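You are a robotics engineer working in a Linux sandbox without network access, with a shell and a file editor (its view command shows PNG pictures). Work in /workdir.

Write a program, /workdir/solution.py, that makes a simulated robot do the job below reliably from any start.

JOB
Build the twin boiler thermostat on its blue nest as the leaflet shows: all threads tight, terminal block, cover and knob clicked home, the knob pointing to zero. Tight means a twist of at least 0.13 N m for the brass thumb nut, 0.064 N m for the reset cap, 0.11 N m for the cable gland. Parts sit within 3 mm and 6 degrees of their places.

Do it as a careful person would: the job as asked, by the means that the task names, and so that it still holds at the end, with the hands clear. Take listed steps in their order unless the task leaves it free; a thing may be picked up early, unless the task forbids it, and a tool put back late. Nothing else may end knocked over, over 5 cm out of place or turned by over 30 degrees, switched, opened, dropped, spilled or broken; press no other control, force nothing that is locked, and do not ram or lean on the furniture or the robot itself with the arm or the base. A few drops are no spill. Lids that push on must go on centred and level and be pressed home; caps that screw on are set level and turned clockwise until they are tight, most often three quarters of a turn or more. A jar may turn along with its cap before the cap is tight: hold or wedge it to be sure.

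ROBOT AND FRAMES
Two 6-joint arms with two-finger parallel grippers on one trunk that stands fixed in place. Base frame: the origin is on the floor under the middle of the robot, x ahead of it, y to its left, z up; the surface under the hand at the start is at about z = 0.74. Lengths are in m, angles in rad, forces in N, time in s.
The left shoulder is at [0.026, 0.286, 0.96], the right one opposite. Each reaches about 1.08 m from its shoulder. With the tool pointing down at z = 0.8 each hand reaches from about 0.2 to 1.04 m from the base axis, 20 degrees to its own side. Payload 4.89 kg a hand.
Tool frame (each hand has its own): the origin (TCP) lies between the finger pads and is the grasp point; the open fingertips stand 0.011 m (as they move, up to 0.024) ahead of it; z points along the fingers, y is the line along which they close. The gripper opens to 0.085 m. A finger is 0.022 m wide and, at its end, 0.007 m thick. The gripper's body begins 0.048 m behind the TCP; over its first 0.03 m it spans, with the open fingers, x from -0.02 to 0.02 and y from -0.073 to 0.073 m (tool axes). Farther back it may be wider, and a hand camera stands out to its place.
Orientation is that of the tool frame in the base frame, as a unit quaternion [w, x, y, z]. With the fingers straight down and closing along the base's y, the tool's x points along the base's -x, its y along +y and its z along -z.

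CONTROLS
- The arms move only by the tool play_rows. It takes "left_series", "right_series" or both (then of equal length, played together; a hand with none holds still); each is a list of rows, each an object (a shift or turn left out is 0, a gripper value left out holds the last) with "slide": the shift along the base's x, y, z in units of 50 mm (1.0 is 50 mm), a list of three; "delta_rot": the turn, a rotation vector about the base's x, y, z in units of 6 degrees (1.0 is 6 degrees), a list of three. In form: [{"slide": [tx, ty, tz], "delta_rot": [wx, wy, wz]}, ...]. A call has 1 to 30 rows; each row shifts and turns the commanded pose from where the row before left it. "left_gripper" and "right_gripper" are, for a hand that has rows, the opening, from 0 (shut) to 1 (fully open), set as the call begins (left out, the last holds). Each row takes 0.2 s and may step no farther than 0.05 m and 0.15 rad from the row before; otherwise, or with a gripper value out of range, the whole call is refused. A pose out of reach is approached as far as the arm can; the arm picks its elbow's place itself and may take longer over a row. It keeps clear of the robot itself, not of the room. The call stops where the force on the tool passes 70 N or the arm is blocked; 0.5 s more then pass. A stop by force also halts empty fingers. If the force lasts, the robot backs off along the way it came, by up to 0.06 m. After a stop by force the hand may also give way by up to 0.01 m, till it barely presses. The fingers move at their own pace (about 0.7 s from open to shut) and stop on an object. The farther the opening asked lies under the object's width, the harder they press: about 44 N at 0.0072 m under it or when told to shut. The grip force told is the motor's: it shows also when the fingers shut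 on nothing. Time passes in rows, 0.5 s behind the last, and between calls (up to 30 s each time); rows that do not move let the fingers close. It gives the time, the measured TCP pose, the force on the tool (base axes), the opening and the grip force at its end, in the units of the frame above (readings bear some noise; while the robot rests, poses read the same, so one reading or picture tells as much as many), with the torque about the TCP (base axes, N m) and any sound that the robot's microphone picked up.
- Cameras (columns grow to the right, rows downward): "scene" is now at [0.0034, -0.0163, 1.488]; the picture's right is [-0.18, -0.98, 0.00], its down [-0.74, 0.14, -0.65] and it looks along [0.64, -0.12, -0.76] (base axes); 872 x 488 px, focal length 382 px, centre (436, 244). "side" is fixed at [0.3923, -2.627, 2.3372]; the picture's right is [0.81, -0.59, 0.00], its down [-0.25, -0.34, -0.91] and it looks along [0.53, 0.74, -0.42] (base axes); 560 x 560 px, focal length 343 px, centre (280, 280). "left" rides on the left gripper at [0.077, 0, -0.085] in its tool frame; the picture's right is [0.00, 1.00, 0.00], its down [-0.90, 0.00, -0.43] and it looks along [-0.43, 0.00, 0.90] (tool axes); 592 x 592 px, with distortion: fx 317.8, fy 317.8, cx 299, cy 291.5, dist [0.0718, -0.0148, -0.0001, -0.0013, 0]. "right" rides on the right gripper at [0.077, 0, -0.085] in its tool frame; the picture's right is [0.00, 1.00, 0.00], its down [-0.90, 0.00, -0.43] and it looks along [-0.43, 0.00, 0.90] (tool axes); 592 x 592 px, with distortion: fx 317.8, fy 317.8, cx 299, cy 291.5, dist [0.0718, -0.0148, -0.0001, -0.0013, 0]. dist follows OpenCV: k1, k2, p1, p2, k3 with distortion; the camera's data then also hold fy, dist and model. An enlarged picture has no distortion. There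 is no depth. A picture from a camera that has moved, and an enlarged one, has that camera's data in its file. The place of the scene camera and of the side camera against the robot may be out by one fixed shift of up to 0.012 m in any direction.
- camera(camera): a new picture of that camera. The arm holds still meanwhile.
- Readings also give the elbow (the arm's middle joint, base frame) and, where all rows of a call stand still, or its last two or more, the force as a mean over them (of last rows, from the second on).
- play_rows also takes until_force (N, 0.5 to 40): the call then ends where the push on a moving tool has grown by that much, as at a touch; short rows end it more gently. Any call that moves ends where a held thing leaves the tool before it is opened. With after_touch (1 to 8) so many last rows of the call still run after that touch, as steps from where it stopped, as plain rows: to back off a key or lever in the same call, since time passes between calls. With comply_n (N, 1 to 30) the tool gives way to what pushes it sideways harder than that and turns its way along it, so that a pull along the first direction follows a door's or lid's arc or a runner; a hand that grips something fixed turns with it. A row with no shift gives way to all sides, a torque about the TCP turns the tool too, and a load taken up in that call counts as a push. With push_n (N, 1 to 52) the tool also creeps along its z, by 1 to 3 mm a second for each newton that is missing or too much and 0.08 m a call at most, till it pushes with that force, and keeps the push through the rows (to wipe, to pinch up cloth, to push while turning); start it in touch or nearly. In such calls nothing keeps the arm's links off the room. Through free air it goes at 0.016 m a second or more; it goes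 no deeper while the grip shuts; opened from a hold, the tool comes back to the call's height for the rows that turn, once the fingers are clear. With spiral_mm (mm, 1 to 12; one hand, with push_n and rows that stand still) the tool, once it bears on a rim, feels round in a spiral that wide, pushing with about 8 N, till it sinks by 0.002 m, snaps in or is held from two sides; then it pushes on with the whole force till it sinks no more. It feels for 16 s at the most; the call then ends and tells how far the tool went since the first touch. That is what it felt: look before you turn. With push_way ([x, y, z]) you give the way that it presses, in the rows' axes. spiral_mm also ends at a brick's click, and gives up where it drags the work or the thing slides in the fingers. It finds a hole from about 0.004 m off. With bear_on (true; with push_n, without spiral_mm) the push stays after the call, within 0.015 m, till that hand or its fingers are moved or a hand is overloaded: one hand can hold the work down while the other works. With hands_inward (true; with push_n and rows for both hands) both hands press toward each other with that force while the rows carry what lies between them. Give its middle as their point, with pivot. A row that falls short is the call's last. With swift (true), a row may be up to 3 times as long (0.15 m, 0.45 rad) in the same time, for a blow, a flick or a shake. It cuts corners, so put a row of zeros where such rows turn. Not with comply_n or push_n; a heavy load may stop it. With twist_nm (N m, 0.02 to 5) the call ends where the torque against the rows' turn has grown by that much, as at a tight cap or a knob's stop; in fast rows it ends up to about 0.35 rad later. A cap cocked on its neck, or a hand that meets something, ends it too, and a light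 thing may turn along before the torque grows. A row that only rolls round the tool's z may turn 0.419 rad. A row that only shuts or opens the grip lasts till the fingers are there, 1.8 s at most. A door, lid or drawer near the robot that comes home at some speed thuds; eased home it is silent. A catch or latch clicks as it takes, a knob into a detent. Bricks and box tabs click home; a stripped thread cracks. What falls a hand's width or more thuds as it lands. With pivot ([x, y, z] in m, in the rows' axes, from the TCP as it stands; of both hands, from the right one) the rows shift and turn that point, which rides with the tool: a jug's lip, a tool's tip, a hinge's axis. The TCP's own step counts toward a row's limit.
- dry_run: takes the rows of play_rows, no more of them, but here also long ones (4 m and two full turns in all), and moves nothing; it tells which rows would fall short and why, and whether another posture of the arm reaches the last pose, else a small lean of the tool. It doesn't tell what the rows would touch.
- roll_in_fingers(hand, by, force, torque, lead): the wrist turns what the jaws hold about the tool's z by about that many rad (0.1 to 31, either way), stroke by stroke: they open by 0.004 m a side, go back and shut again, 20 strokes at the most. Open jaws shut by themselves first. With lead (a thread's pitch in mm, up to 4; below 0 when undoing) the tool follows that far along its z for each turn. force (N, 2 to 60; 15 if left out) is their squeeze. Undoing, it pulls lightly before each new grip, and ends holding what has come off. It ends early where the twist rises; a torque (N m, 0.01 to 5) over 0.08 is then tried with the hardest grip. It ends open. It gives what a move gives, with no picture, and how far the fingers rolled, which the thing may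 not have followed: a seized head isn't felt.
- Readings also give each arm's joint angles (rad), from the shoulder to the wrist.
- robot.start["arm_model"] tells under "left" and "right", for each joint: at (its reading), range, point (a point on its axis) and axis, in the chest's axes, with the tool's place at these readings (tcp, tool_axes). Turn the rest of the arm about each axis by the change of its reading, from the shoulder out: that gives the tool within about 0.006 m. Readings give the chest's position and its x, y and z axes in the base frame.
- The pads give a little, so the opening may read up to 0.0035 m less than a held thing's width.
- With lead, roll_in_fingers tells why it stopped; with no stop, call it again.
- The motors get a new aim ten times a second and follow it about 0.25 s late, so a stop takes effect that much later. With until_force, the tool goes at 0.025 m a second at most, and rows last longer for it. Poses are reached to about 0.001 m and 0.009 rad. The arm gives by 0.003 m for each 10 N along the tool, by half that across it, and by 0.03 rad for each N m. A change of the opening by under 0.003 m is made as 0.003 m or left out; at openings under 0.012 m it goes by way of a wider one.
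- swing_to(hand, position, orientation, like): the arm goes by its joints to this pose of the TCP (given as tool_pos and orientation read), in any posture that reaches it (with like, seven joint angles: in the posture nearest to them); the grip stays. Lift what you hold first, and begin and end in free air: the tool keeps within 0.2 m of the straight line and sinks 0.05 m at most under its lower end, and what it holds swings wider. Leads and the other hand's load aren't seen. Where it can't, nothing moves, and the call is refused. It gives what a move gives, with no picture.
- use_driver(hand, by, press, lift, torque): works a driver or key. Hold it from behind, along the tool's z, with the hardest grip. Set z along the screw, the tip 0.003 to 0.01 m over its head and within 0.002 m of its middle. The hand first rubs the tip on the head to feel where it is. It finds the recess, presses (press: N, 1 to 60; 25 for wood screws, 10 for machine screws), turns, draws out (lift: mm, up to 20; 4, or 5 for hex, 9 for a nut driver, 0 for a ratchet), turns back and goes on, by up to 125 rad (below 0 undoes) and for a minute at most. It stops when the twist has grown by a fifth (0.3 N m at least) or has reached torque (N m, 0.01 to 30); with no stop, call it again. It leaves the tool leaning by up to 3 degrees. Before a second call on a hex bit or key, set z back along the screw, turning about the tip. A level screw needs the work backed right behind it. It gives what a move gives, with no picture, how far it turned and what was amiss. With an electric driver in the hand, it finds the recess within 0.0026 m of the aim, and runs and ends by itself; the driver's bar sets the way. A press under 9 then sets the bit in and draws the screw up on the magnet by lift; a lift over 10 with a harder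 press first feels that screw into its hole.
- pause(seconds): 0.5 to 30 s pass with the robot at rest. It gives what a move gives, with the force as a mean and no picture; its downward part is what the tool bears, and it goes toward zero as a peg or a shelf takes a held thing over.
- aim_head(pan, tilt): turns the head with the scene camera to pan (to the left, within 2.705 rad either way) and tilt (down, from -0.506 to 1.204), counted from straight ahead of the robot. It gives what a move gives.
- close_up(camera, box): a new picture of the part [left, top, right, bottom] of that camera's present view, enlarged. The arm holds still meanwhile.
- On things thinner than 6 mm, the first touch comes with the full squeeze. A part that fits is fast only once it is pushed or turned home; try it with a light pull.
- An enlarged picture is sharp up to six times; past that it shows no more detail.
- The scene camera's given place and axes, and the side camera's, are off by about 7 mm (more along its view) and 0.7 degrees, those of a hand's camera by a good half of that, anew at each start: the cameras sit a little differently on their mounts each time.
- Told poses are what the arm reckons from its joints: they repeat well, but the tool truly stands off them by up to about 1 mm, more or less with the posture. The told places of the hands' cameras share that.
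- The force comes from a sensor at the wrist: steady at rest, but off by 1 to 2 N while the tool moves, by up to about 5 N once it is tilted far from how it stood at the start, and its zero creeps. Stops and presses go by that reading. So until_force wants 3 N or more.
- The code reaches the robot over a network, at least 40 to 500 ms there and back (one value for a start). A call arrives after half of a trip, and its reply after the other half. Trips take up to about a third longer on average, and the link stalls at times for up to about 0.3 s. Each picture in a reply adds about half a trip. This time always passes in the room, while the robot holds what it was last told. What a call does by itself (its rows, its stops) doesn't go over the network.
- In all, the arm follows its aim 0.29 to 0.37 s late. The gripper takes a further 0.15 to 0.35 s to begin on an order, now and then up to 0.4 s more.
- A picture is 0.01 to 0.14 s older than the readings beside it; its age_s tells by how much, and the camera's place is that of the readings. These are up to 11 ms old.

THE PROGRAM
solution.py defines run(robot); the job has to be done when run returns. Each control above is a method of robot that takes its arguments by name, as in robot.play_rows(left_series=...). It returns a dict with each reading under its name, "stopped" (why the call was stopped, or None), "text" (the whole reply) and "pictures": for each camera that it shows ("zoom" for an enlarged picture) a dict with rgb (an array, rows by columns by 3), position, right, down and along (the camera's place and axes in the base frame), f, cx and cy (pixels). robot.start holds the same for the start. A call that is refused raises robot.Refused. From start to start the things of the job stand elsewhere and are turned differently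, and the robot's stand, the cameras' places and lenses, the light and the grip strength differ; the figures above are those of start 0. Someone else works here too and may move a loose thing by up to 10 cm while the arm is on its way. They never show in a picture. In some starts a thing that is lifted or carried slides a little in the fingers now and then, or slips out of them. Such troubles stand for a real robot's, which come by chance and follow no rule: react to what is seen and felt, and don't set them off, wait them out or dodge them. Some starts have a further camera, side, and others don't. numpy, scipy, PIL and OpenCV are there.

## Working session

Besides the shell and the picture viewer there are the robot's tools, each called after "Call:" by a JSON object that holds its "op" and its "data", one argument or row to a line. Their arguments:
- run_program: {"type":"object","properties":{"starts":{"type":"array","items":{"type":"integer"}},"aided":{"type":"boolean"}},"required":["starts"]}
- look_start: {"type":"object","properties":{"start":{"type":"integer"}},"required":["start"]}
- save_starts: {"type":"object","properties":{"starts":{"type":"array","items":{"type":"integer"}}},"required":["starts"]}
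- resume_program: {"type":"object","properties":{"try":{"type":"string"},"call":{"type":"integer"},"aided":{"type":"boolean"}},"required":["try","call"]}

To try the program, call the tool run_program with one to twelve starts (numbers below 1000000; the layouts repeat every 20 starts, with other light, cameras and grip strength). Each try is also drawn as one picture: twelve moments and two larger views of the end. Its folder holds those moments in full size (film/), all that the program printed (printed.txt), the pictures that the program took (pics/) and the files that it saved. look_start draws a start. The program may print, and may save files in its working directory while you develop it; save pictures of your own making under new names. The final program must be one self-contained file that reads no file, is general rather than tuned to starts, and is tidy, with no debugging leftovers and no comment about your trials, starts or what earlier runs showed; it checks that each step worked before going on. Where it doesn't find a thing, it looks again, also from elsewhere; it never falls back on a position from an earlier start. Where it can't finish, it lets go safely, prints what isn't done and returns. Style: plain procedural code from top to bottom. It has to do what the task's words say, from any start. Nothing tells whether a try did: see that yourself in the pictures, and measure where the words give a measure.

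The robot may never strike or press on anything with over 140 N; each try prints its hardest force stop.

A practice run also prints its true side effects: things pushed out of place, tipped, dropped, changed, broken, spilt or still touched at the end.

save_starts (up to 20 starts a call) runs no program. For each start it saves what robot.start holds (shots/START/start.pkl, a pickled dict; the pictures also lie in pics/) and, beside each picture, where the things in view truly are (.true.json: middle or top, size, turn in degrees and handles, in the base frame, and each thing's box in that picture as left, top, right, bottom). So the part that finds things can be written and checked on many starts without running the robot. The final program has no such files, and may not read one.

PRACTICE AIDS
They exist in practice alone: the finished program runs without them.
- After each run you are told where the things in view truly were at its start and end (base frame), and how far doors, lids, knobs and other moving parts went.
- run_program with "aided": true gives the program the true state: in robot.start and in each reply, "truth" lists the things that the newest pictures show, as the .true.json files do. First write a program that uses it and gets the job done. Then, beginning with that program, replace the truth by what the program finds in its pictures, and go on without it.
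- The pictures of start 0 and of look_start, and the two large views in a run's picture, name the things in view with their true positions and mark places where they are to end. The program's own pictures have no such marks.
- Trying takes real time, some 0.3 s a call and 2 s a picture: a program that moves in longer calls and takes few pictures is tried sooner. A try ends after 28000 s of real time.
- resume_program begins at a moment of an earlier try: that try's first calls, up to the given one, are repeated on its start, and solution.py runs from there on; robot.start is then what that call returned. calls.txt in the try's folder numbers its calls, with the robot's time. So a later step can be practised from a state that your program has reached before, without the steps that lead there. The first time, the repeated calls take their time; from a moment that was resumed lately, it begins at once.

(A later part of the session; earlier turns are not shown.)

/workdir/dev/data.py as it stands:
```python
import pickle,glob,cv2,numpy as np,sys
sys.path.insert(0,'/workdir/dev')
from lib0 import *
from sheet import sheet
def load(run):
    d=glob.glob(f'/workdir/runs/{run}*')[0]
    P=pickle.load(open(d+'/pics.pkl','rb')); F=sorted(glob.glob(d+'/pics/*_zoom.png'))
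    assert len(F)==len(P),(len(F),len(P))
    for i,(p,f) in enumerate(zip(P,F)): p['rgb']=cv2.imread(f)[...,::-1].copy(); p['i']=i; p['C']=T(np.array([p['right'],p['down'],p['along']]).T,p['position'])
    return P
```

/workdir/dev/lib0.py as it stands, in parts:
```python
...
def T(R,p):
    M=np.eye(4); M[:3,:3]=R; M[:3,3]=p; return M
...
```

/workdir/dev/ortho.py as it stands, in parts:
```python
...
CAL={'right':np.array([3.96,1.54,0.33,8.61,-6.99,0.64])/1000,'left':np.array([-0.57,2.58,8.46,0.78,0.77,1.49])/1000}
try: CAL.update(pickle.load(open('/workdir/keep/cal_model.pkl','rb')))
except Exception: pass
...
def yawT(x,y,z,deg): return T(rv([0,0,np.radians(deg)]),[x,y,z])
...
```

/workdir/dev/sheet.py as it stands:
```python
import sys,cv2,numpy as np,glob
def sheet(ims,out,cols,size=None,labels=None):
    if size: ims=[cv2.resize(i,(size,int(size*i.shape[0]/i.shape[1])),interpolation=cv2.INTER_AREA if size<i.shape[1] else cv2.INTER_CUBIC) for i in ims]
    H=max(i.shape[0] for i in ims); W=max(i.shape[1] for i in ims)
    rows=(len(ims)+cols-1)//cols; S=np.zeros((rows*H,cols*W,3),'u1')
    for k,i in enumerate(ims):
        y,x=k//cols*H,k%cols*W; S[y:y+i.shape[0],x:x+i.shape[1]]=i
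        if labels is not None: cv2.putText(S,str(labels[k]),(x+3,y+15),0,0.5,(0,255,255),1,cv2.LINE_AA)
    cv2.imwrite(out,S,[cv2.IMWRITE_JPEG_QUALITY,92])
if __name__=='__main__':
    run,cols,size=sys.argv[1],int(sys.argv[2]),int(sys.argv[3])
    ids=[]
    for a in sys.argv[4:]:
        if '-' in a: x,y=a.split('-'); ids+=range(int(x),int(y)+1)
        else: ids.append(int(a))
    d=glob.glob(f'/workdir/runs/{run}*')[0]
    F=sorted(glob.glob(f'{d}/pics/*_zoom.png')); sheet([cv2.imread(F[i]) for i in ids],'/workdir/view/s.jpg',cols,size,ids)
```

View /workdir/view/s.jpg

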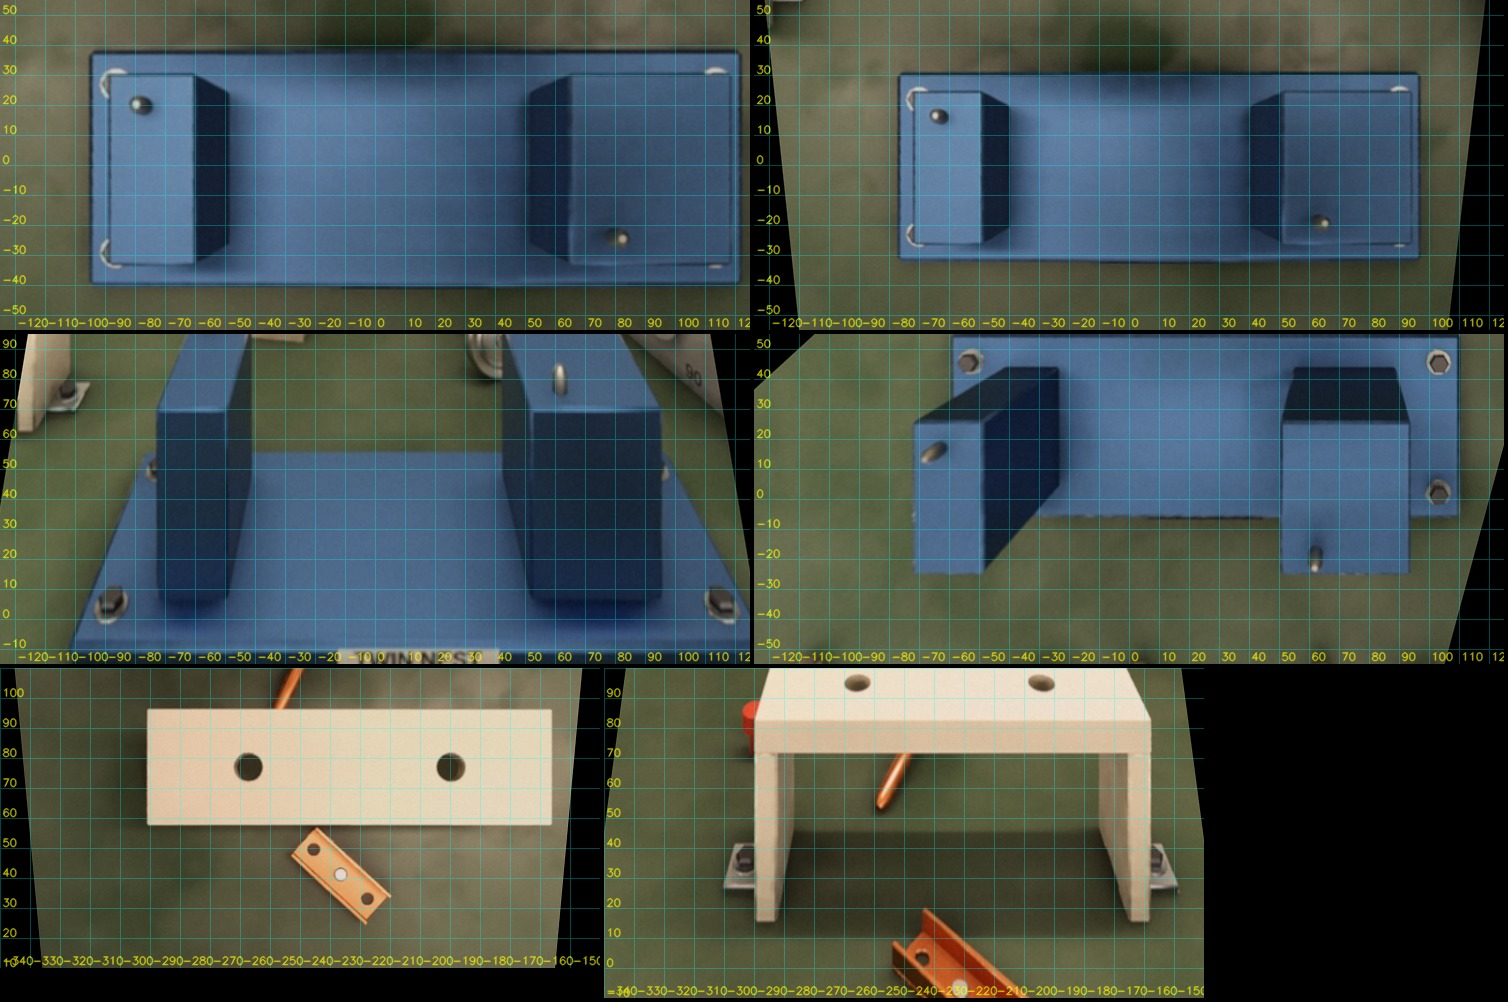

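```bash
cd /workdir; mkdir -p src; cat > src/10_geometry.py <<'EOF'
import cv2
import numpy as np
from scipy.spatial import cKDTree
from scipy.spatial.transform import Rotation
from types import SimpleNamespace

# ---------------------------------------------------------------- rigid motions

MM = 0.001
UP = np.array([0.0, 0.0, 1.0])


def unit(v):
    v = np.asarray(v, float)
    return v / np.maximum(np.linalg.norm(v, axis=-1, keepdims=True), 1e-12)


def turn(rotvec):
    return cv2.Rodrigues(np.asarray(rotvec, float))[0]


def rotvec(rot):
    return Rotation.from_matrix(rot).as_rotvec()


def frame(rot=None, pos=(0, 0, 0)):
    pose = np.eye(4)
    if rot is not None:
        pose[:3, :3] = rot
    pose[:3, 3] = pos
    return pose


def at(x=0.0, y=0.0, z=0.0, yaw=0.0):
    """A pose from millimetres and a turn about z."""
    return frame(turn([0, 0, yaw]), (x * MM, y * MM, z * MM))


def inverse(pose):
    return frame(pose[:3, :3].T, -pose[:3, :3].T @ pose[:3, 3])


def apply(pose, points):
    return np.asarray(points) @ pose[:3, :3].T + pose[:3, 3]


def shifted(pose, shift):
    return frame(pose[:3, :3], pose[:3, 3] + shift)


def twist(x):
    return frame(turn(x[3:6]), x[:3])


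def angle(a, b):
    return float(np.arccos(np.clip(unit(a) @ unit(b), -1, 1)))


def aligning(a, b):
    """The least rotation that takes direction a to direction b."""
    axis = np.cross(a, b)
    if np.linalg.norm(axis) < 1e-9:
        axis = np.cross(a, [0.6, 0.8, 0.0]) if abs(unit(a)[2]) > 0.5 else np.cross(a, UP)
    return turn(unit(axis) * angle(a, b))


# ---------------------------------------------------------------- shapes
# A shape is a union of stacks; a stack is a pile of convex polygons (given in mm).


def stack(rings, colour, solid=True):
    return SimpleNamespace(rings=np.array(rings, float) * MM, colour=colour, solid=solid)


def box(x0, x1, y0, y1, z0, z1, colour, bevel=0.0):
    def ring(z, inset):
        a, b, c, d = x0 + inset, x1 - inset, y0 + inset, y1 - inset
        if not bevel:
            return [(a, c, z), (b, c, z), (b, d, z), (a, d, z)]
        e = bevel - 0.6 * inset
        return [(a, c + e, z), (a + e, c, z), (b - e, c, z), (b, c + e, z),
                (b, d - e, z), (b - e, d, z), (a + e, d, z), (a, d - e, z)]
    levels = [(z0, bevel), (z0 + bevel, 0), (z1 - bevel, 0), (z1, bevel)] if bevel else [(z0, 0), (z1, 0)]
    return stack([ring(*level) for level in levels], colour)


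def lathe(x, y, profile, colour, sides=None, solid=True):
    """A turned body from (radius, height) pairs; with sides, a prism with its corners at that radius."""
    n = sides or (12 if max(r for r, _ in profile) < 4.9 else 24)
    grow = 1.0 if sides else 1.0 + (np.pi / n) ** 2 / 4
    steps = np.arange(n) * 2 * np.pi / n
    return stack([[(x + grow * r * np.cos(a), y + grow * r * np.sin(a), z) for a in steps] for r, z in profile],
                 colour, solid)


def rod(x, y, radius, z0, z1, colour, sides=None):
    return lathe(x, y, [(radius, z0), (radius, z1)], colour, sides)


def bore(x, y, radius, z0, z1):
    return lathe(x, y, [(radius, z0), (radius, z1)], None, solid=False)


def stack_normals(rings):
    following = np.roll(rings, -1, axis=1)
    return unit(np.cross(following[1:] - rings[:-1], rings[1:] - following[:-1]))


def stack_edges(part):
    """Ends of each edge and the normals of the two faces that meet in it."""
    rings, sides = part.rings, stack_normals(part.rings) * (1 if part.solid else -1)
    cap = np.tile(UP, (1, rings.shape[1], 1))
    faces = np.concatenate([-cap, sides, cap])
    edges = np.stack([rings, np.roll(rings, -1, axis=1), faces[:-1], faces[1:]], axis=2).reshape(-1, 4, 3)
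    if not part.solid:
        return edges
    ribs = np.stack([rings[:-1], rings[1:], np.roll(sides, 1, axis=1), sides], axis=2).reshape(-1, 4, 3)
    return np.concatenate([edges, ribs])


def stack_slabs(part):
    """The stack's convex layers as (bounding planes, corners)."""
    slabs = []
    for low, high, normals in zip(part.rings, part.rings[1:], stack_normals(part.rings)):
        if high[0, 2] - low[0, 2] > 0.05 * MM:
            planes = np.tile([0.0, 0.0, 1.0, -high[0, 2]], (26, 1))
            planes[1] = [0.0, 0.0, -1.0, low[0, 2]]
            planes[2:2 + len(low)] = np.column_stack([normals, -np.sum(normals * low, axis=1)])
            slabs.append((planes, np.concatenate([low, high])))
    return slabs


def stack_skin(part, step, rng):
    """Points strewn evenly over the stack's surface, with their normals."""
    rings = np.concatenate([np.broadcast_to(part.rings[:1].mean(axis=1), part.rings[:1].shape), part.rings,
                            np.broadcast_to(part.rings[-1:].mean(axis=1), part.rings[:1].shape)])
    following = np.roll(rings, -1, axis=1)
    corners = np.concatenate([np.stack([rings[:-1], following[:-1], following[1:]], axis=2),
                              np.stack([rings[:-1], following[1:], rings[1:]], axis=2)]).reshape(-1, 3, 3)
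    normals = np.cross(corners[:, 1] - corners[:, 0], corners[:, 2] - corners[:, 0])
    area = np.cumsum(np.linalg.norm(normals, axis=1) / 2)
    count = int(area[-1] / step ** 2) + 1
    chosen = np.searchsorted(area, (np.arange(count) + 0.5) * area[-1] / count)
    return np.einsum('nk,nkj->nj', rng.dirichlet([1, 1, 1], count), corners[chosen]), unit(normals[chosen])


def shape(step, *parts):
    """Edge samples, surface samples and convex layers of a model, sampled every step millimetres."""
    step *= MM
    edges = np.concatenate([stack_edges(part) for part in parts])
    length = np.linalg.norm(edges[:, 1] - edges[:, 0], axis=1)
    count = np.ceil(length / step + 1e-6).astype(int)
    index = np.repeat(np.arange(len(edges)), count)
    share = np.concatenate([(np.arange(n) + 0.5) / n for n in count])[:, None]
    slabs = [slab for part in parts if part.solid for slab in stack_slabs(part)]
    corners = np.concatenate([c for _, c in slabs])
    model = SimpleNamespace(
        step=step, index=index, share=share, low=corners.min(axis=0), high=corners.max(axis=0),
        points=edges[index, 0] * (1 - share) + edges[index, 1] * share,
        tangents=unit(edges[index, 1] - edges[index, 0]), faces=edges[index, 2:], weights=(length / count / step)[index],
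        sharp=np.sum(edges[index, 2] * edges[index, 3], axis=1) < 0.6,
        planes=np.array([p for p, _ in slabs]), corners=[c for _, c in slabs],
        centres=np.array([c.mean(axis=0) for _, c in slabs]),
        radii=np.array([np.linalg.norm(c - c.mean(axis=0), axis=1).max() for _, c in slabs]))
    model.middle = (model.low + model.high) / 2
    model.radius = np.linalg.norm(corners - model.middle, axis=1).max()
    rng = np.random.default_rng(0)
    skins = [(*stack_skin(part, step, rng), part.colour) for part in parts if part.solid]
    skin, normals = np.concatenate([s[0] for s in skins]), np.concatenate([s[1] for s in skins])
    colours = np.concatenate([[s[2]] * len(s[0]) for s in skins])
    keep = clearance(model, skin + 0.2 * MM * normals, MM) > 0
    for part in parts:
        if not part.solid:
            low, high = part.rings[0].mean(axis=0), part.rings[-1].mean(axis=0)
            wide = np.linalg.norm(part.rings[0, 0] - low)
            keep &= (np.linalg.norm(skin[:, :2] - low[:2], axis=1) > wide) | (skin[:, 2] < low[2] - 0.1 * MM) \
                | (skin[:, 2] > high[2] + 0.1 * MM)
    model.skin, model.normals, model.colours = skin[keep], normals[keep], colours[keep]
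    model.cloud = np.concatenate([model.skin, model.points[model.sharp]])
    return model


def squared_distances(a, b):
    return np.sum(a * a, axis=1)[:, None] - 2 * a @ b.T + np.sum(b * b, axis=1)


def clearance(model, points, limit):
    """Distance of each point from the model, negative inside, at most limit."""
    result = np.full(len(points), limit, float)
    near = np.flatnonzero(np.all((points > model.low - limit) & (points < model.high + limit), axis=1))
    i, s = np.nonzero(squared_distances(points[near], model.centres) < (model.radii + limit) ** 2)
    planes = model.planes[s]
    depth = np.einsum('nkj,nj->nk', planes[..., :3], points[near[i]]) + planes[..., 3]
    np.minimum.at(result, near[i], depth.max(axis=1))
    return result


def hidden(model, points, eye, shrink=0.3 * MM):
    """Which points the model hides from the eye; all in the model's frame."""
    way = points - eye
    far = np.linalg.norm(way, axis=1)
    way /= far[:, None]
    centres = model.centres - eye
    along = way @ centres.T
    i, s = np.nonzero((np.sum(centres ** 2, axis=1) - along ** 2 < model.radii ** 2)
                      & (along - model.radii < far[:, None]))
    outside = (model.planes[..., :3] @ eye + model.planes[..., 3] + shrink)[s]
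    slope = np.einsum('nkj,nj->nk', model.planes[s, :, :3], way[i]) + 1e-12
    crossing = -outside / slope
    enter = np.where(slope < 0, crossing, 0).max(axis=1)
    leave = np.where(slope > 0, crossing, far[i, None]).min(axis=1)
    result = np.zeros(len(points), bool)
    result[i[enter < np.minimum(leave, far[i])]] = True
    return result
EOF
cat > src/30_edges.py <<'EOF'
# ---------------------------------------------------------------- fitting models to the edges in pictures


def make_view(picture, camera):
    told = frame(np.column_stack([picture['right'], picture['down'], picture['along']]), picture['position'])
    return SimpleNamespace(rgb=picture['rgb'], f=picture['f'], centre=np.array([picture['cx'], picture['cy']]) - 0.5,
                           told=told, camera=camera, blockers=[], cache={})


def eye_pose(view):
    return view.told @ MOUNT_ERROR[view.camera]


def pixels(view, local):
    """Pixel places of points given in the camera's frame."""
    return view.centre + view.f * local[..., :2] / np.maximum(local[..., 2:], 1e-3)


def inside(view, uv, margin=2.0):
    return np.all((uv > margin) & (uv < np.array(view.rgb.shape[1::-1]) - 1 - margin), axis=-1)


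def lookup(image, uv):
    return cv2.remap(image, np.ascontiguousarray(uv, np.float32), None, cv2.INTER_LINEAR,
                     borderMode=cv2.BORDER_REPLICATE)


def gradients(view, blur):
    """Per pixel, the colour change as a structure tensor (xx - yy, 2 xy, xx + yy), in grey levels per edge."""
    if blur not in view.cache:
        soft = cv2.GaussianBlur(view.rgb.astype(np.float32), (0, 0), blur)
        gain = np.hypot(blur, 1.0) * 2.5 / 8 / np.sqrt((soft.mean(axis=2, keepdims=True) + 30) / 110)
        gx, gy = (cv2.Sobel(soft, cv2.CV_32F, i, 1 - i) * gain for i in (1, 0))
        xx, yy, xy = (gx * gx).mean(axis=2), (gy * gy).mean(axis=2), (gx * gy).mean(axis=2)
        view.cache[blur] = np.dstack([xx - yy, 2 * xy, xx + yy]).astype(np.float32)
    return view.cache[blur]


def unblocked(view, model, pose, points, others):
    """Which of the model's points lie in the picture and are hidden by nothing."""
    eye = eye_pose(view)
    world = apply(pose, points)
    seen = inside(view, pixels(view, apply(inverse(eye), world)))
    middle = apply(pose, model.middle) - eye[:3, 3]
    for other, place in [(model, pose)] + view.blockers + others:
        centre = apply(place, other.middle) - eye[:3, 3]
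        nearest = middle * np.clip(centre @ middle / (middle @ middle), 0, 1)
        if seen.any() and np.linalg.norm(centre - nearest) < other.radius + model.radius:
            back = inverse(place)
            seen[seen] = ~hidden(other, apply(back, world[seen]), apply(back, eye[:3, 3]))
    return seen


def facing_edges(model, eye):
    """The edge samples that are an outline or a sharp crease as seen from the eye (in the model's frame)."""
    front = np.einsum('nkj,nj->nk', model.faces, eye - model.points) > 0
    return np.flatnonzero((front[:, 0] != front[:, 1]) | (model.sharp & front[:, 0]))


def edge_normals(view, local, points, tangents):
    uv = pixels(view, apply(local, points))
    along = (pixels(view, apply(local, points + 0.1 * MM * tangents)) - uv) / (0.1 * MM)
    return uv, unit(along[:, ::-1] * [1, -1]), np.linalg.norm(along, axis=1)


def match_edges(view, model, pose, reach, others=()):
    """For each visible edge sample, the picture's edges that lie within reach across it."""
    local = inverse(eye_pose(view)) @ pose
    chosen = facing_edges(model, inverse(local)[:3, 3])
    chosen = chosen[unblocked(view, model, pose, model.points[chosen], list(others))]
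    if len(chosen) < 8:
        return None
    points = model.points[chosen]
    uv, normals, stretch = edge_normals(view, local, points, model.tangents[chosen])
    scale = view.f / apply(local, model.middle)[2]
    step = max(reach * scale / 12, 0.4)
    offsets = np.arange(-13, 14) * step
    tensor = lookup(gradients(view, 0.8 if step < 0.9 else 1.5 if step < 2 else 3.0),
                    uv[:, None] + offsets[None, :, None] * normals[:, None])
    across = tensor[..., 0] * (normals[:, :1] ** 2 - normals[:, 1:] ** 2) + tensor[..., 1] * 2 * normals[:, :1] * normals[:, 1:]
    profile = np.sqrt(np.maximum(1.8 * across - 0.8 * tensor[..., 2], 0))
    before, middle, after = profile[:, :-2], profile[:, 1:-1], profile[:, 2:]
    peaks = np.where((middle >= before) & (middle > after), middle, 0)
    places = offsets[1:-1] + step * np.clip(0.5 * (after - before) / np.maximum(2 * middle - before - after, 1e-6), -0.5, 0.5)
    best = np.argsort(-peaks, axis=1)[:, :4]
    peaks = np.take_along_axis(peaks, best, axis=1)
    return SimpleNamespace(
        view=view, chosen=chosen, points=points, normals=normals, scale=scale,
        targets=np.sum(uv * normals, axis=1)[:, None] + np.take_along_axis(places, best, axis=1),
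        strength=peaks ** 2 / (peaks ** 2 + 12.0 ** 2) * (0.5 + 0.5 * peaks / (peaks[:, :1] + 1e-6)),
        weights=model.weights[chosen] * np.minimum(stretch / scale, 1))


def across_edges(match, local):
    return np.sum(pixels(match.view, apply(local, match.points)) * match.normals, axis=1)


def assign(match, now, width):
    """Soft assignment of samples to picture edges: the pull on each (m) and how far it is to be trusted."""
    off = (match.targets - now[:, None]) / match.scale
    liking = match.strength * np.exp(-0.5 * (off / max(width, 0.8 / match.scale)) ** 2)
    total = liking.sum(axis=1)
    return (liking * off).sum(axis=1) / (total + 1e-9), match.weights * total / (total + 0.25), liking.max(axis=1)


def solve(matches, locate, x, spread, width):
    """Gauss-Newton on x, where locate(x, match) is the model's pose in that match's camera and x is about zero +- spread."""
    now = [across_edges(m, locate(x, m)) for m in matches]
    slopes = [np.column_stack([across_edges(m, locate(x + 1e-5 * e, m)) - base for e in np.eye(len(x))]) / (1e-5 * m.scale)
              for m, base in zip(matches, now)]
    change = np.zeros(len(x))
    for share in (1.0, 0.8, 0.65, 0.5, 0.5):
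        lhs, rhs = np.diag(1 / spread ** 2), -(x + change) / spread ** 2
        for match, base, slope in zip(matches, now, slopes):
            pull, trust, _ = assign(match, base + slope @ change * match.scale, width * share)
            trust = trust * min(0.25, 40 / match.weights.sum()) / max(0.25 * MM, width * share, 1 / match.scale) ** 2
            lhs += slope.T @ (slope * trust[:, None])
            rhs += slope.T @ (pull * trust)
        change += np.linalg.solve(lhs, rhs)
    return x + change


def edge_score(matches, locate, width=0.4 * MM):
    """The share of the visible edges that the pictures bear out."""
    found = sum(m.weights @ assign(m, across_edges(m, locate(m)), width)[2] for m in matches)
    return found / max(sum(m.weights.sum() for m in matches), 1e-9)


def fit_pose(model, pose, views, reach, spread, others=(), axes=None):
    """Refine a pose on the pictures' edges; spread holds the doubt in the given pose along and about the axes."""
    pivot = frame(axes, apply(pose, model.middle))
    tail = inverse(pivot) @ pose
    spread, x = np.asarray(spread, float), np.zeros(6)
    heads = {id(view): inverse(eye_pose(view)) @ pivot for view in views}

    def locate(values, match):
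        return heads[id(match.view)] @ twist(values) @ tail

    while True:
        matches = [m for m in (match_edges(v, model, pivot @ twist(x) @ tail, reach, others) for v in views) if m]
        if not matches:
            return pose, 0.0
        x = solve(matches, locate, x, spread, reach / 2.2)
        if reach < 0.8 * MM:
            return pivot @ twist(x) @ tail, edge_score(matches, lambda m: locate(x, m))
        reach /= 2
EOF
cat > dev/pfit.py <<'EOF'
"""dev: fit model parameters (and hand-eye) to multi-view pictures"""
import sys; sys.path.insert(0,'/workdir/dev')
import ortho as O
from data import load, sheet
import pickle
for f in ('10_geometry','30_edges'): exec(open(f'/workdir/src/{f}.py').read())
np.set_printoptions(precision=2,suppress=True,linewidth=170)
MOUNT_ERROR={h:twist(x) for h,x in O.CAL.items()}
def V(p):
    v=make_view(p,p['hand']); v.p=p; return v
def overlay(view,items,crop=None,size=None,others=()):
    k=2; im=cv2.resize(view.rgb[...,::-1],None,fx=k,fy=k,interpolation=cv2.INTER_CUBIC); U=[]
    for model,pose in items:
        local=inverse(eye_pose(view))@pose
        ch=facing_edges(model,inverse(local)[:3,3]); ch=ch[unblocked(view,model,pose,model.points[ch],[o for o in items if o[1] is not pose]+list(others))]
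        U.append((pixels(view,apply(local,model.points[ch]))+.5)*k-.5)
    U=np.concatenate(U)
    lo=np.zeros(2,int); hi=np.array(im.shape[1::-1])
    if crop and len(U):
        c=(U.min(0)+U.max(0))/2; r=min((U.max(0)-U.min(0)).max()/2*1.1+8,hi.min()/2); lo=np.clip(c-r,0,hi-2*r).astype(int); hi=lo+int(2*r)
    im=im[lo[1]:hi[1],lo[0]:hi[0]]; s=(size or 592)/im.shape[1]; im=cv2.resize(im,None,fx=s,fy=s,interpolation=cv2.INTER_AREA if s<1 else cv2.INTER_CUBIC)
    for u in (U-lo+.5)*s-.5: cv2.circle(im,tuple((u*16).round().astype(int).tolist()),12,(255,0,255),-1,cv2.LINE_AA,4)
    return im
class Par:
    def __init__(s): s.v={}
    def __call__(s,n,d): return s.v.setdefault(n,float(d))
def edges_of(parts): return np.concatenate([stack_edges(q) for q in parts])
def pfit(items,views,reaches=(4,2,1,.6),cal=(),vs=(0.3e-3,0.3e-3,0.3e-3,1e-3,1e-3,1e-3),psd=2.0,verbose=True,others=()):
    """items: list of dict(fn,step,pose,spread,par). returns with item['pose'], item['model'] updated"""
    n=0; sp=[]
    for it in items:
        it.setdefault('par',Par()); it['fn'](it['par']); it['names']=list(it['par'].v); it['v0']=np.array(list(it['par'].v.values())); it['o']=n; n+=6+len(it['names'])
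        sp+=list(it.get('spread',[.01]*3+[.1]*3))+[psd*1e-3]*len(it['names']); it['pose0']=it['pose']
    co={}
    for h in cal: co[h]=n; n+=6; sp+=[.005]*3+[.01]*3
    for v in views: v.o=n; n+=6; sp+=list(vs); v.cam0=getattr(v,'cam0',v.camera); v.camera=('v',id(v))
    M0={h:MOUNT_ERROR[h].copy() for h in('left','right')}
    sp=np.array(sp); x=np.zeros(n)
    def mount(v,x): return M0[v.cam0]@(twist(x[co[v.cam0]:co[v.cam0]+6]) if v.cam0 in co else np.eye(4))@twist(x[v.o:v.o+6])
    def setp(it,x): it['par'].v=dict(zip(it['names'],it['v0']+1000*x[it['o']+6:it['o']+6+len(it['names'])])); return it['fn'](it['par'])
    def pose(it,x): return it['pose0']@twist(x[it['o']:it['o']+6])
    def update():
        for v in views: MOUNT_ERROR[v.camera]=mount(v,x)
        for it in items: it['model']=shape(it['step'],*setp(it,x)); it['pose']=pose(it,x)
    for reach in reaches:
        update(); Ms=[]
        for it in items:
            md=it['model']; dP=[]
            for k in range(len(it['names'])):
                y=x.copy(); y[it['o']+6+k]+=1e-5; e=edges_of(setp(it,y)); dP.append(e[md.index,0]*(1-md.share)+e[md.index,1]*md.share)
            setp(it,x)
            for v in views:
                m=match_edges(v,md,it['pose'],reach*MM,[(o['model'],o['pose']) for o in items if o is not it]+list(others))
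                if not m: continue
                loc=lambda y:inverse(v.told@mount(v,y))@pose(it,y)
                L=loc(x); base=across_edges(m,L); J=np.zeros((len(base),n))
                for k in list(range(it['o'],it['o']+6))+list(range(v.o,v.o+6))+(list(range(co[v.cam0],co[v.cam0]+6)) if v.cam0 in co else []):
                    y=x.copy(); y[k]+=1e-5; J[:,k]=across_edges(m,loc(y))-base
                for k,q in enumerate(dP): J[:,it['o']+6+k]=np.sum(pixels(v,apply(L,q[m.chosen]))*m.normals,1)-base
                Ms.append((m,base,J/1e-5/m.scale,it,v))
        ch=np.zeros(n)
        for share in (1,.8,.65,.5,.5,.5):
            w=reach*MM/2.2*share; A=np.diag(1/sp**2); b=-(x+ch)/sp**2
            for m,base,J,it,v in Ms:
                pull,tr,_=assign(m,base+J@ch*m.scale,w); tr=tr*.25/max(w,1/m.scale,1e-4)**2; A+=J.T@(J*tr[:,None]); b+=J.T@(pull*tr)
            ch+=np.linalg.solve(A,b)
        x+=ch
    update(); sd=np.sqrt(np.diag(np.linalg.inv(A)))
    for it in items:
        sc=[(m.weights@assign(m,base+J@ch*m.scale,.3*MM)[2])/m.weights.sum() for m,base,J,i,v in Ms if i is it]
        if verbose: print(it.get('name'),'pos',it['pose'][:3,3]*1000,'ypr',Rotation.from_matrix(it['pose'][:3,:3]).as_euler('ZYX',degrees=True),'score %.2f'%np.mean(sc)); print('   ',' '.join(f"{k}={val:.2f}"+('?' if sd[it['o']+6+i]>3e-4 else '') for i,(k,val) in enumerate(it['par'].v.items())))
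    for h in cal:
        MOUNT_ERROR[h]=M0[h]@twist(x[co[h]:co[h]+6]); print(h,np.r_[MOUNT_ERROR[h][:3,3],rotvec(MOUNT_ERROR[h][:3,:3])]*1000,'sd',sd[co[h]:co[h]+6]*1000)
    for v in views: v.dx=x[v.o:v.o+6]; v.p['Ct']=eye_pose(v)
    return items
def show(items,views,cols=4,size=400,crop=True,out='/workdir/view/s.jpg'):
    sheet([overlay(v,[(i['model'],i['pose']) for i in items],crop,size) for v in views],out,cols,None,[v.p['i'] for v in views])
def savecal(): pickle.dump({h:np.r_[MOUNT_ERROR[h][:3,3],rotvec(MOUNT_ERROR[h][:3,:3])] for h in('left','right')},open('/workdir/keep/cal_model.pkl','wb'))
EOF
cat > dev/m1.py <<'EOF'
from pfit import *
P=load('004')
def nest(p):
    bx,by,bz,ty,tz=p('bx',108),p('by',38),p('bz',6),p('ty',26),p('tz',70)
    pin=lambda x,y:lathe(x,y,[(p('pr',2.3),tz),(p('pr',2.3),p('pz',76)),(1,p('pt',79))],'steel')
    return [box(-bx,bx,-by,by,0,bz,'blue',0.8),box(p('a',-87),p('b',-63),-ty,ty,bz-1,tz,'blue',0.8),box(p('c',38),p('d',82),-ty,ty,bz-1,tz,'blue',0.8),
      pin(p('x1',-78),p('y1',17.5)),pin(p('x2',49),p('y2',-17.5))]+[rod(sx*p('sx',100),sy*p('sy',29),p('sr',4.5),bz,bz+.8,'steel') for sx in(-1,1) for sy in (-1,1)]
def rack(p):
    a,b,t,u=p('a',68),p('b',19.5),p('t',72),p('u',62)
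    return [box(-a,a,-b,b,u,t,'cream'),box(-a,-p('c',60),-b,b,0,u,'cream'),box(p('c',60),a,-b,b,0,u,'cream')]+[bore(s*p('hx',34),0,p('hr',4.8),u,t) for s in(-1,1)]
N=O.yawT(0.6715,-0.1005,0.74,-90)
if __name__=='__main__':
    it=dict(name='nest',fn=nest,step=2,pose=N,spread=[.01,.01,.003,.003,.003,.03])
    views=[V(P[i]) for i in (0,33,35,68,70,1,34,36,69,71,99,117,119,100,118,120)]
    pfit([it],views,(6,4,2,1,.6,.6),cal=('left','right'))
    for v in views: print(v.p['i'],v.dx*1000)
    savecal(); pickle.dump(it['pose'],open('/workdir/keep/nest.pkl','wb'))
    show([it],[views[i] for i in (0,1,2,3,4,10,11,12)])
EOF
cd dev; time python3 m1.py
```

```text
nest pos [ 670.63 -100.75  741.4 ] ypr [-89.95  -0.09  -0.3 ] score 0.62
    bx=110.61? by=39.80 bz=5.46 ty=26.21 tz=70.16 a=-87.13? b=-63.46 c=38.97 d=83.31? x1=-77.53? y1=17.02 pr=2.51 pz=77.14? pt=79.40? x2=51.14 y2=-18.55 sx=101.99? sy=28.43 sr=5.47
left [ 0.25  0.16  3.67 -7.13  0.93 -0.82] sd [0.46 0.64 1.42 1.24 1.63 1.27]
right [ 3.42  0.2  -6.65 -0.91 -2.93  1.51] sd [0.38 0.53 1.46 0.88 1.38 1.35]
0 [ 0.13  0.14 -0.35 -0.52  0.43 -0.02]
33 [ 0.02 -0.52 -0.35  1.98  0.21 -0.27]
35 [-0.06  0.2   0.04 -0.22 -0.21 -0.51]
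68 [-0.11 -0.19  0.32  0.65 -0.44  0.05]
70 [ 0.06  0.32  0.22 -1.71 -0.01  0.79]
1 [ 0.12  0.15 -0.31 -0.66  0.47 -0.06]
34 [-0.   -0.44 -0.3   1.81  0.01 -0.25]
36 [-0.08  0.17  0.2  -0.38 -0.01 -0.51]
69 [-0.11 -0.16  0.26  0.63 -0.29 -0.08]
71 [ 0.03  0.32  0.24 -1.67 -0.12  0.87]
99 [-0.33  0.02 -0.07 -0.28 -1.46 -0.06]
117 [ 0.43  0.23  0.26 -0.44  1.11  1.26]
119 [-0.12 -0.26 -0.23  0.75  0.25 -0.92]
100 [-0.35  0.02  0.   -0.19 -1.34 -0.32]
118 [ 0.46  0.24  0.23 -0.59  1.15  0.99]
120 [-0.08 -0.25 -0.21  0.67  0.29 -0.97]
real	0m17.991s
user	0m13.293s
sys	0m5.859s
```

View /workdir/view/s.jpg

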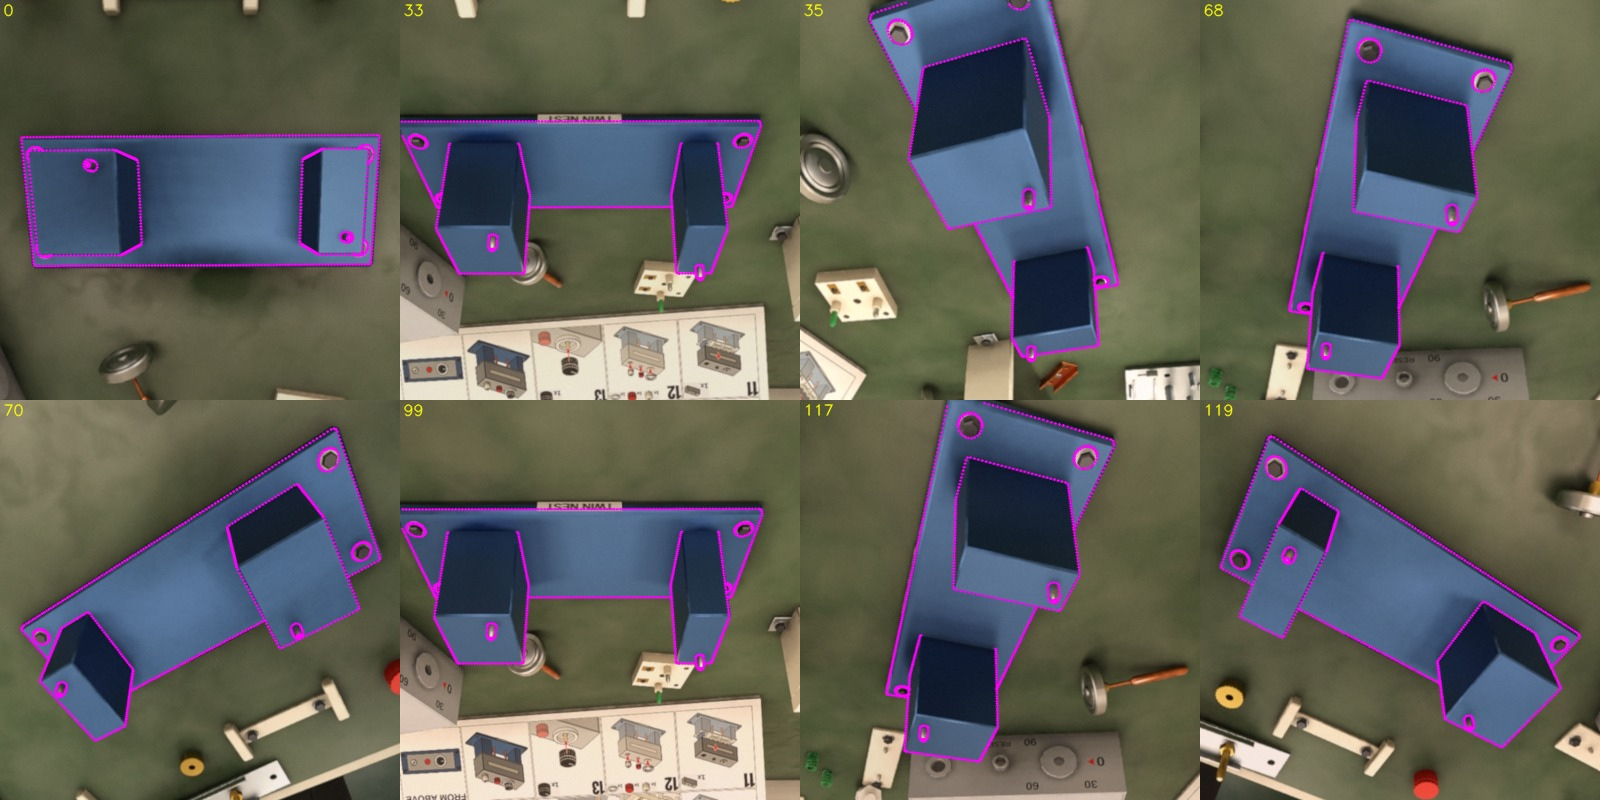

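```bash
cd /workdir/dev; cat > m2.py <<'EOF'
from pfit import *
P=load('004')
def pose(c,yaw,pitch,roll,mid): 
    R=Rotation.from_euler('ZYX',[yaw,pitch,roll],degrees=True).as_matrix(); return frame(R,np.array(c)-R@np.array(mid)*MM)
S={}
def run(name,fn,ps,ids,step=1.5,reaches=(6,3,2,1,.6)):
    best=None
    views=[V(P[i]) for i in ids]
    m=shape(step,*fn(Par()))
    q,s=max((fit_pose(m,x,views,6*MM,[.005]*3+[.1]*3) for x in ps),key=lambda r:r[1])
    it=dict(name=name,fn=fn,step=step,pose=q); pfit([it],views,(2,1,.6)); S[name]=it['pose']; return it
run('chassis',lambda p:[box(-88,88,-29,29,0,p('t',3),'steel')],[pose([.559,.173,.78],-7,a,0,[0,0,33]) for a in(-10,10)],[89,91,107,109,124])
run('bridge',lambda p:[box(-70,70,-15,15,0,p('t',2),'steel')],[pose([.495,-.019,.765],89,a,0,[0,0,18]) for a in(-5,5)],[16,17,52,53,82])
run('cover',lambda p:[box(-88,88,-29,29,0,p('t',70),'steel')],[pose([.754,-.277,.769],-161,0,90,[0,0,38.5])],[3,30,39,66])
run('deck',lambda p:[box(-22,22,-24,24,0,p('t',10),'steel')],[pose([.513,.284,.755],158,0,0,[0,0,15.5])],[88,93,106,111,123],1)
pickle.dump(S,open('/workdir/keep/S.pkl','wb'))
o=O.ortho
O.stack([[o(P[89],S['chassis'],'z',3,(-92,92),(-32,32),4.3),o(P[107],S['chassis'],'z',3,(-92,92),(-32,32),4.3)],
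[o(P[107],S['chassis'],'y',0,(-92,92),(-5,72),4.3),o(P[109],S['chassis'],'y',18,(-92,92),(-5,72),4.3)],
[o(P[16],S['bridge'],'z',2,(-75,75),(-20,20),5.2),o(P[17],S['bridge'],'y',0,(-75,75),(-12,42),5.2)],
[o(P[66],S['cover'],'z',70,(-92,92),(-32,32),4.3),o(P[3],S['cover'],'y',0,(-92,92),(-5,85),3.3)]])
EOF
python3 m2.py
```

```text
chassis pos [554.3  179.16 749.5 ] ypr [-6.59  0.93  8.14] score 0.63
    t=4.07
bridge pos [496.84 -16.22 745.09] ypr [88.57 -4.95 -3.97] score 0.52
    t=2.34
cover pos [ 767.03 -315.09  768.01] ypr [-160.76    0.22   89.15] score 0.54
    t=70.78
deck pos [512.31 284.44 737.41] ypr [158.32   2.02   0.03] score 0.61
    t=10.63
```

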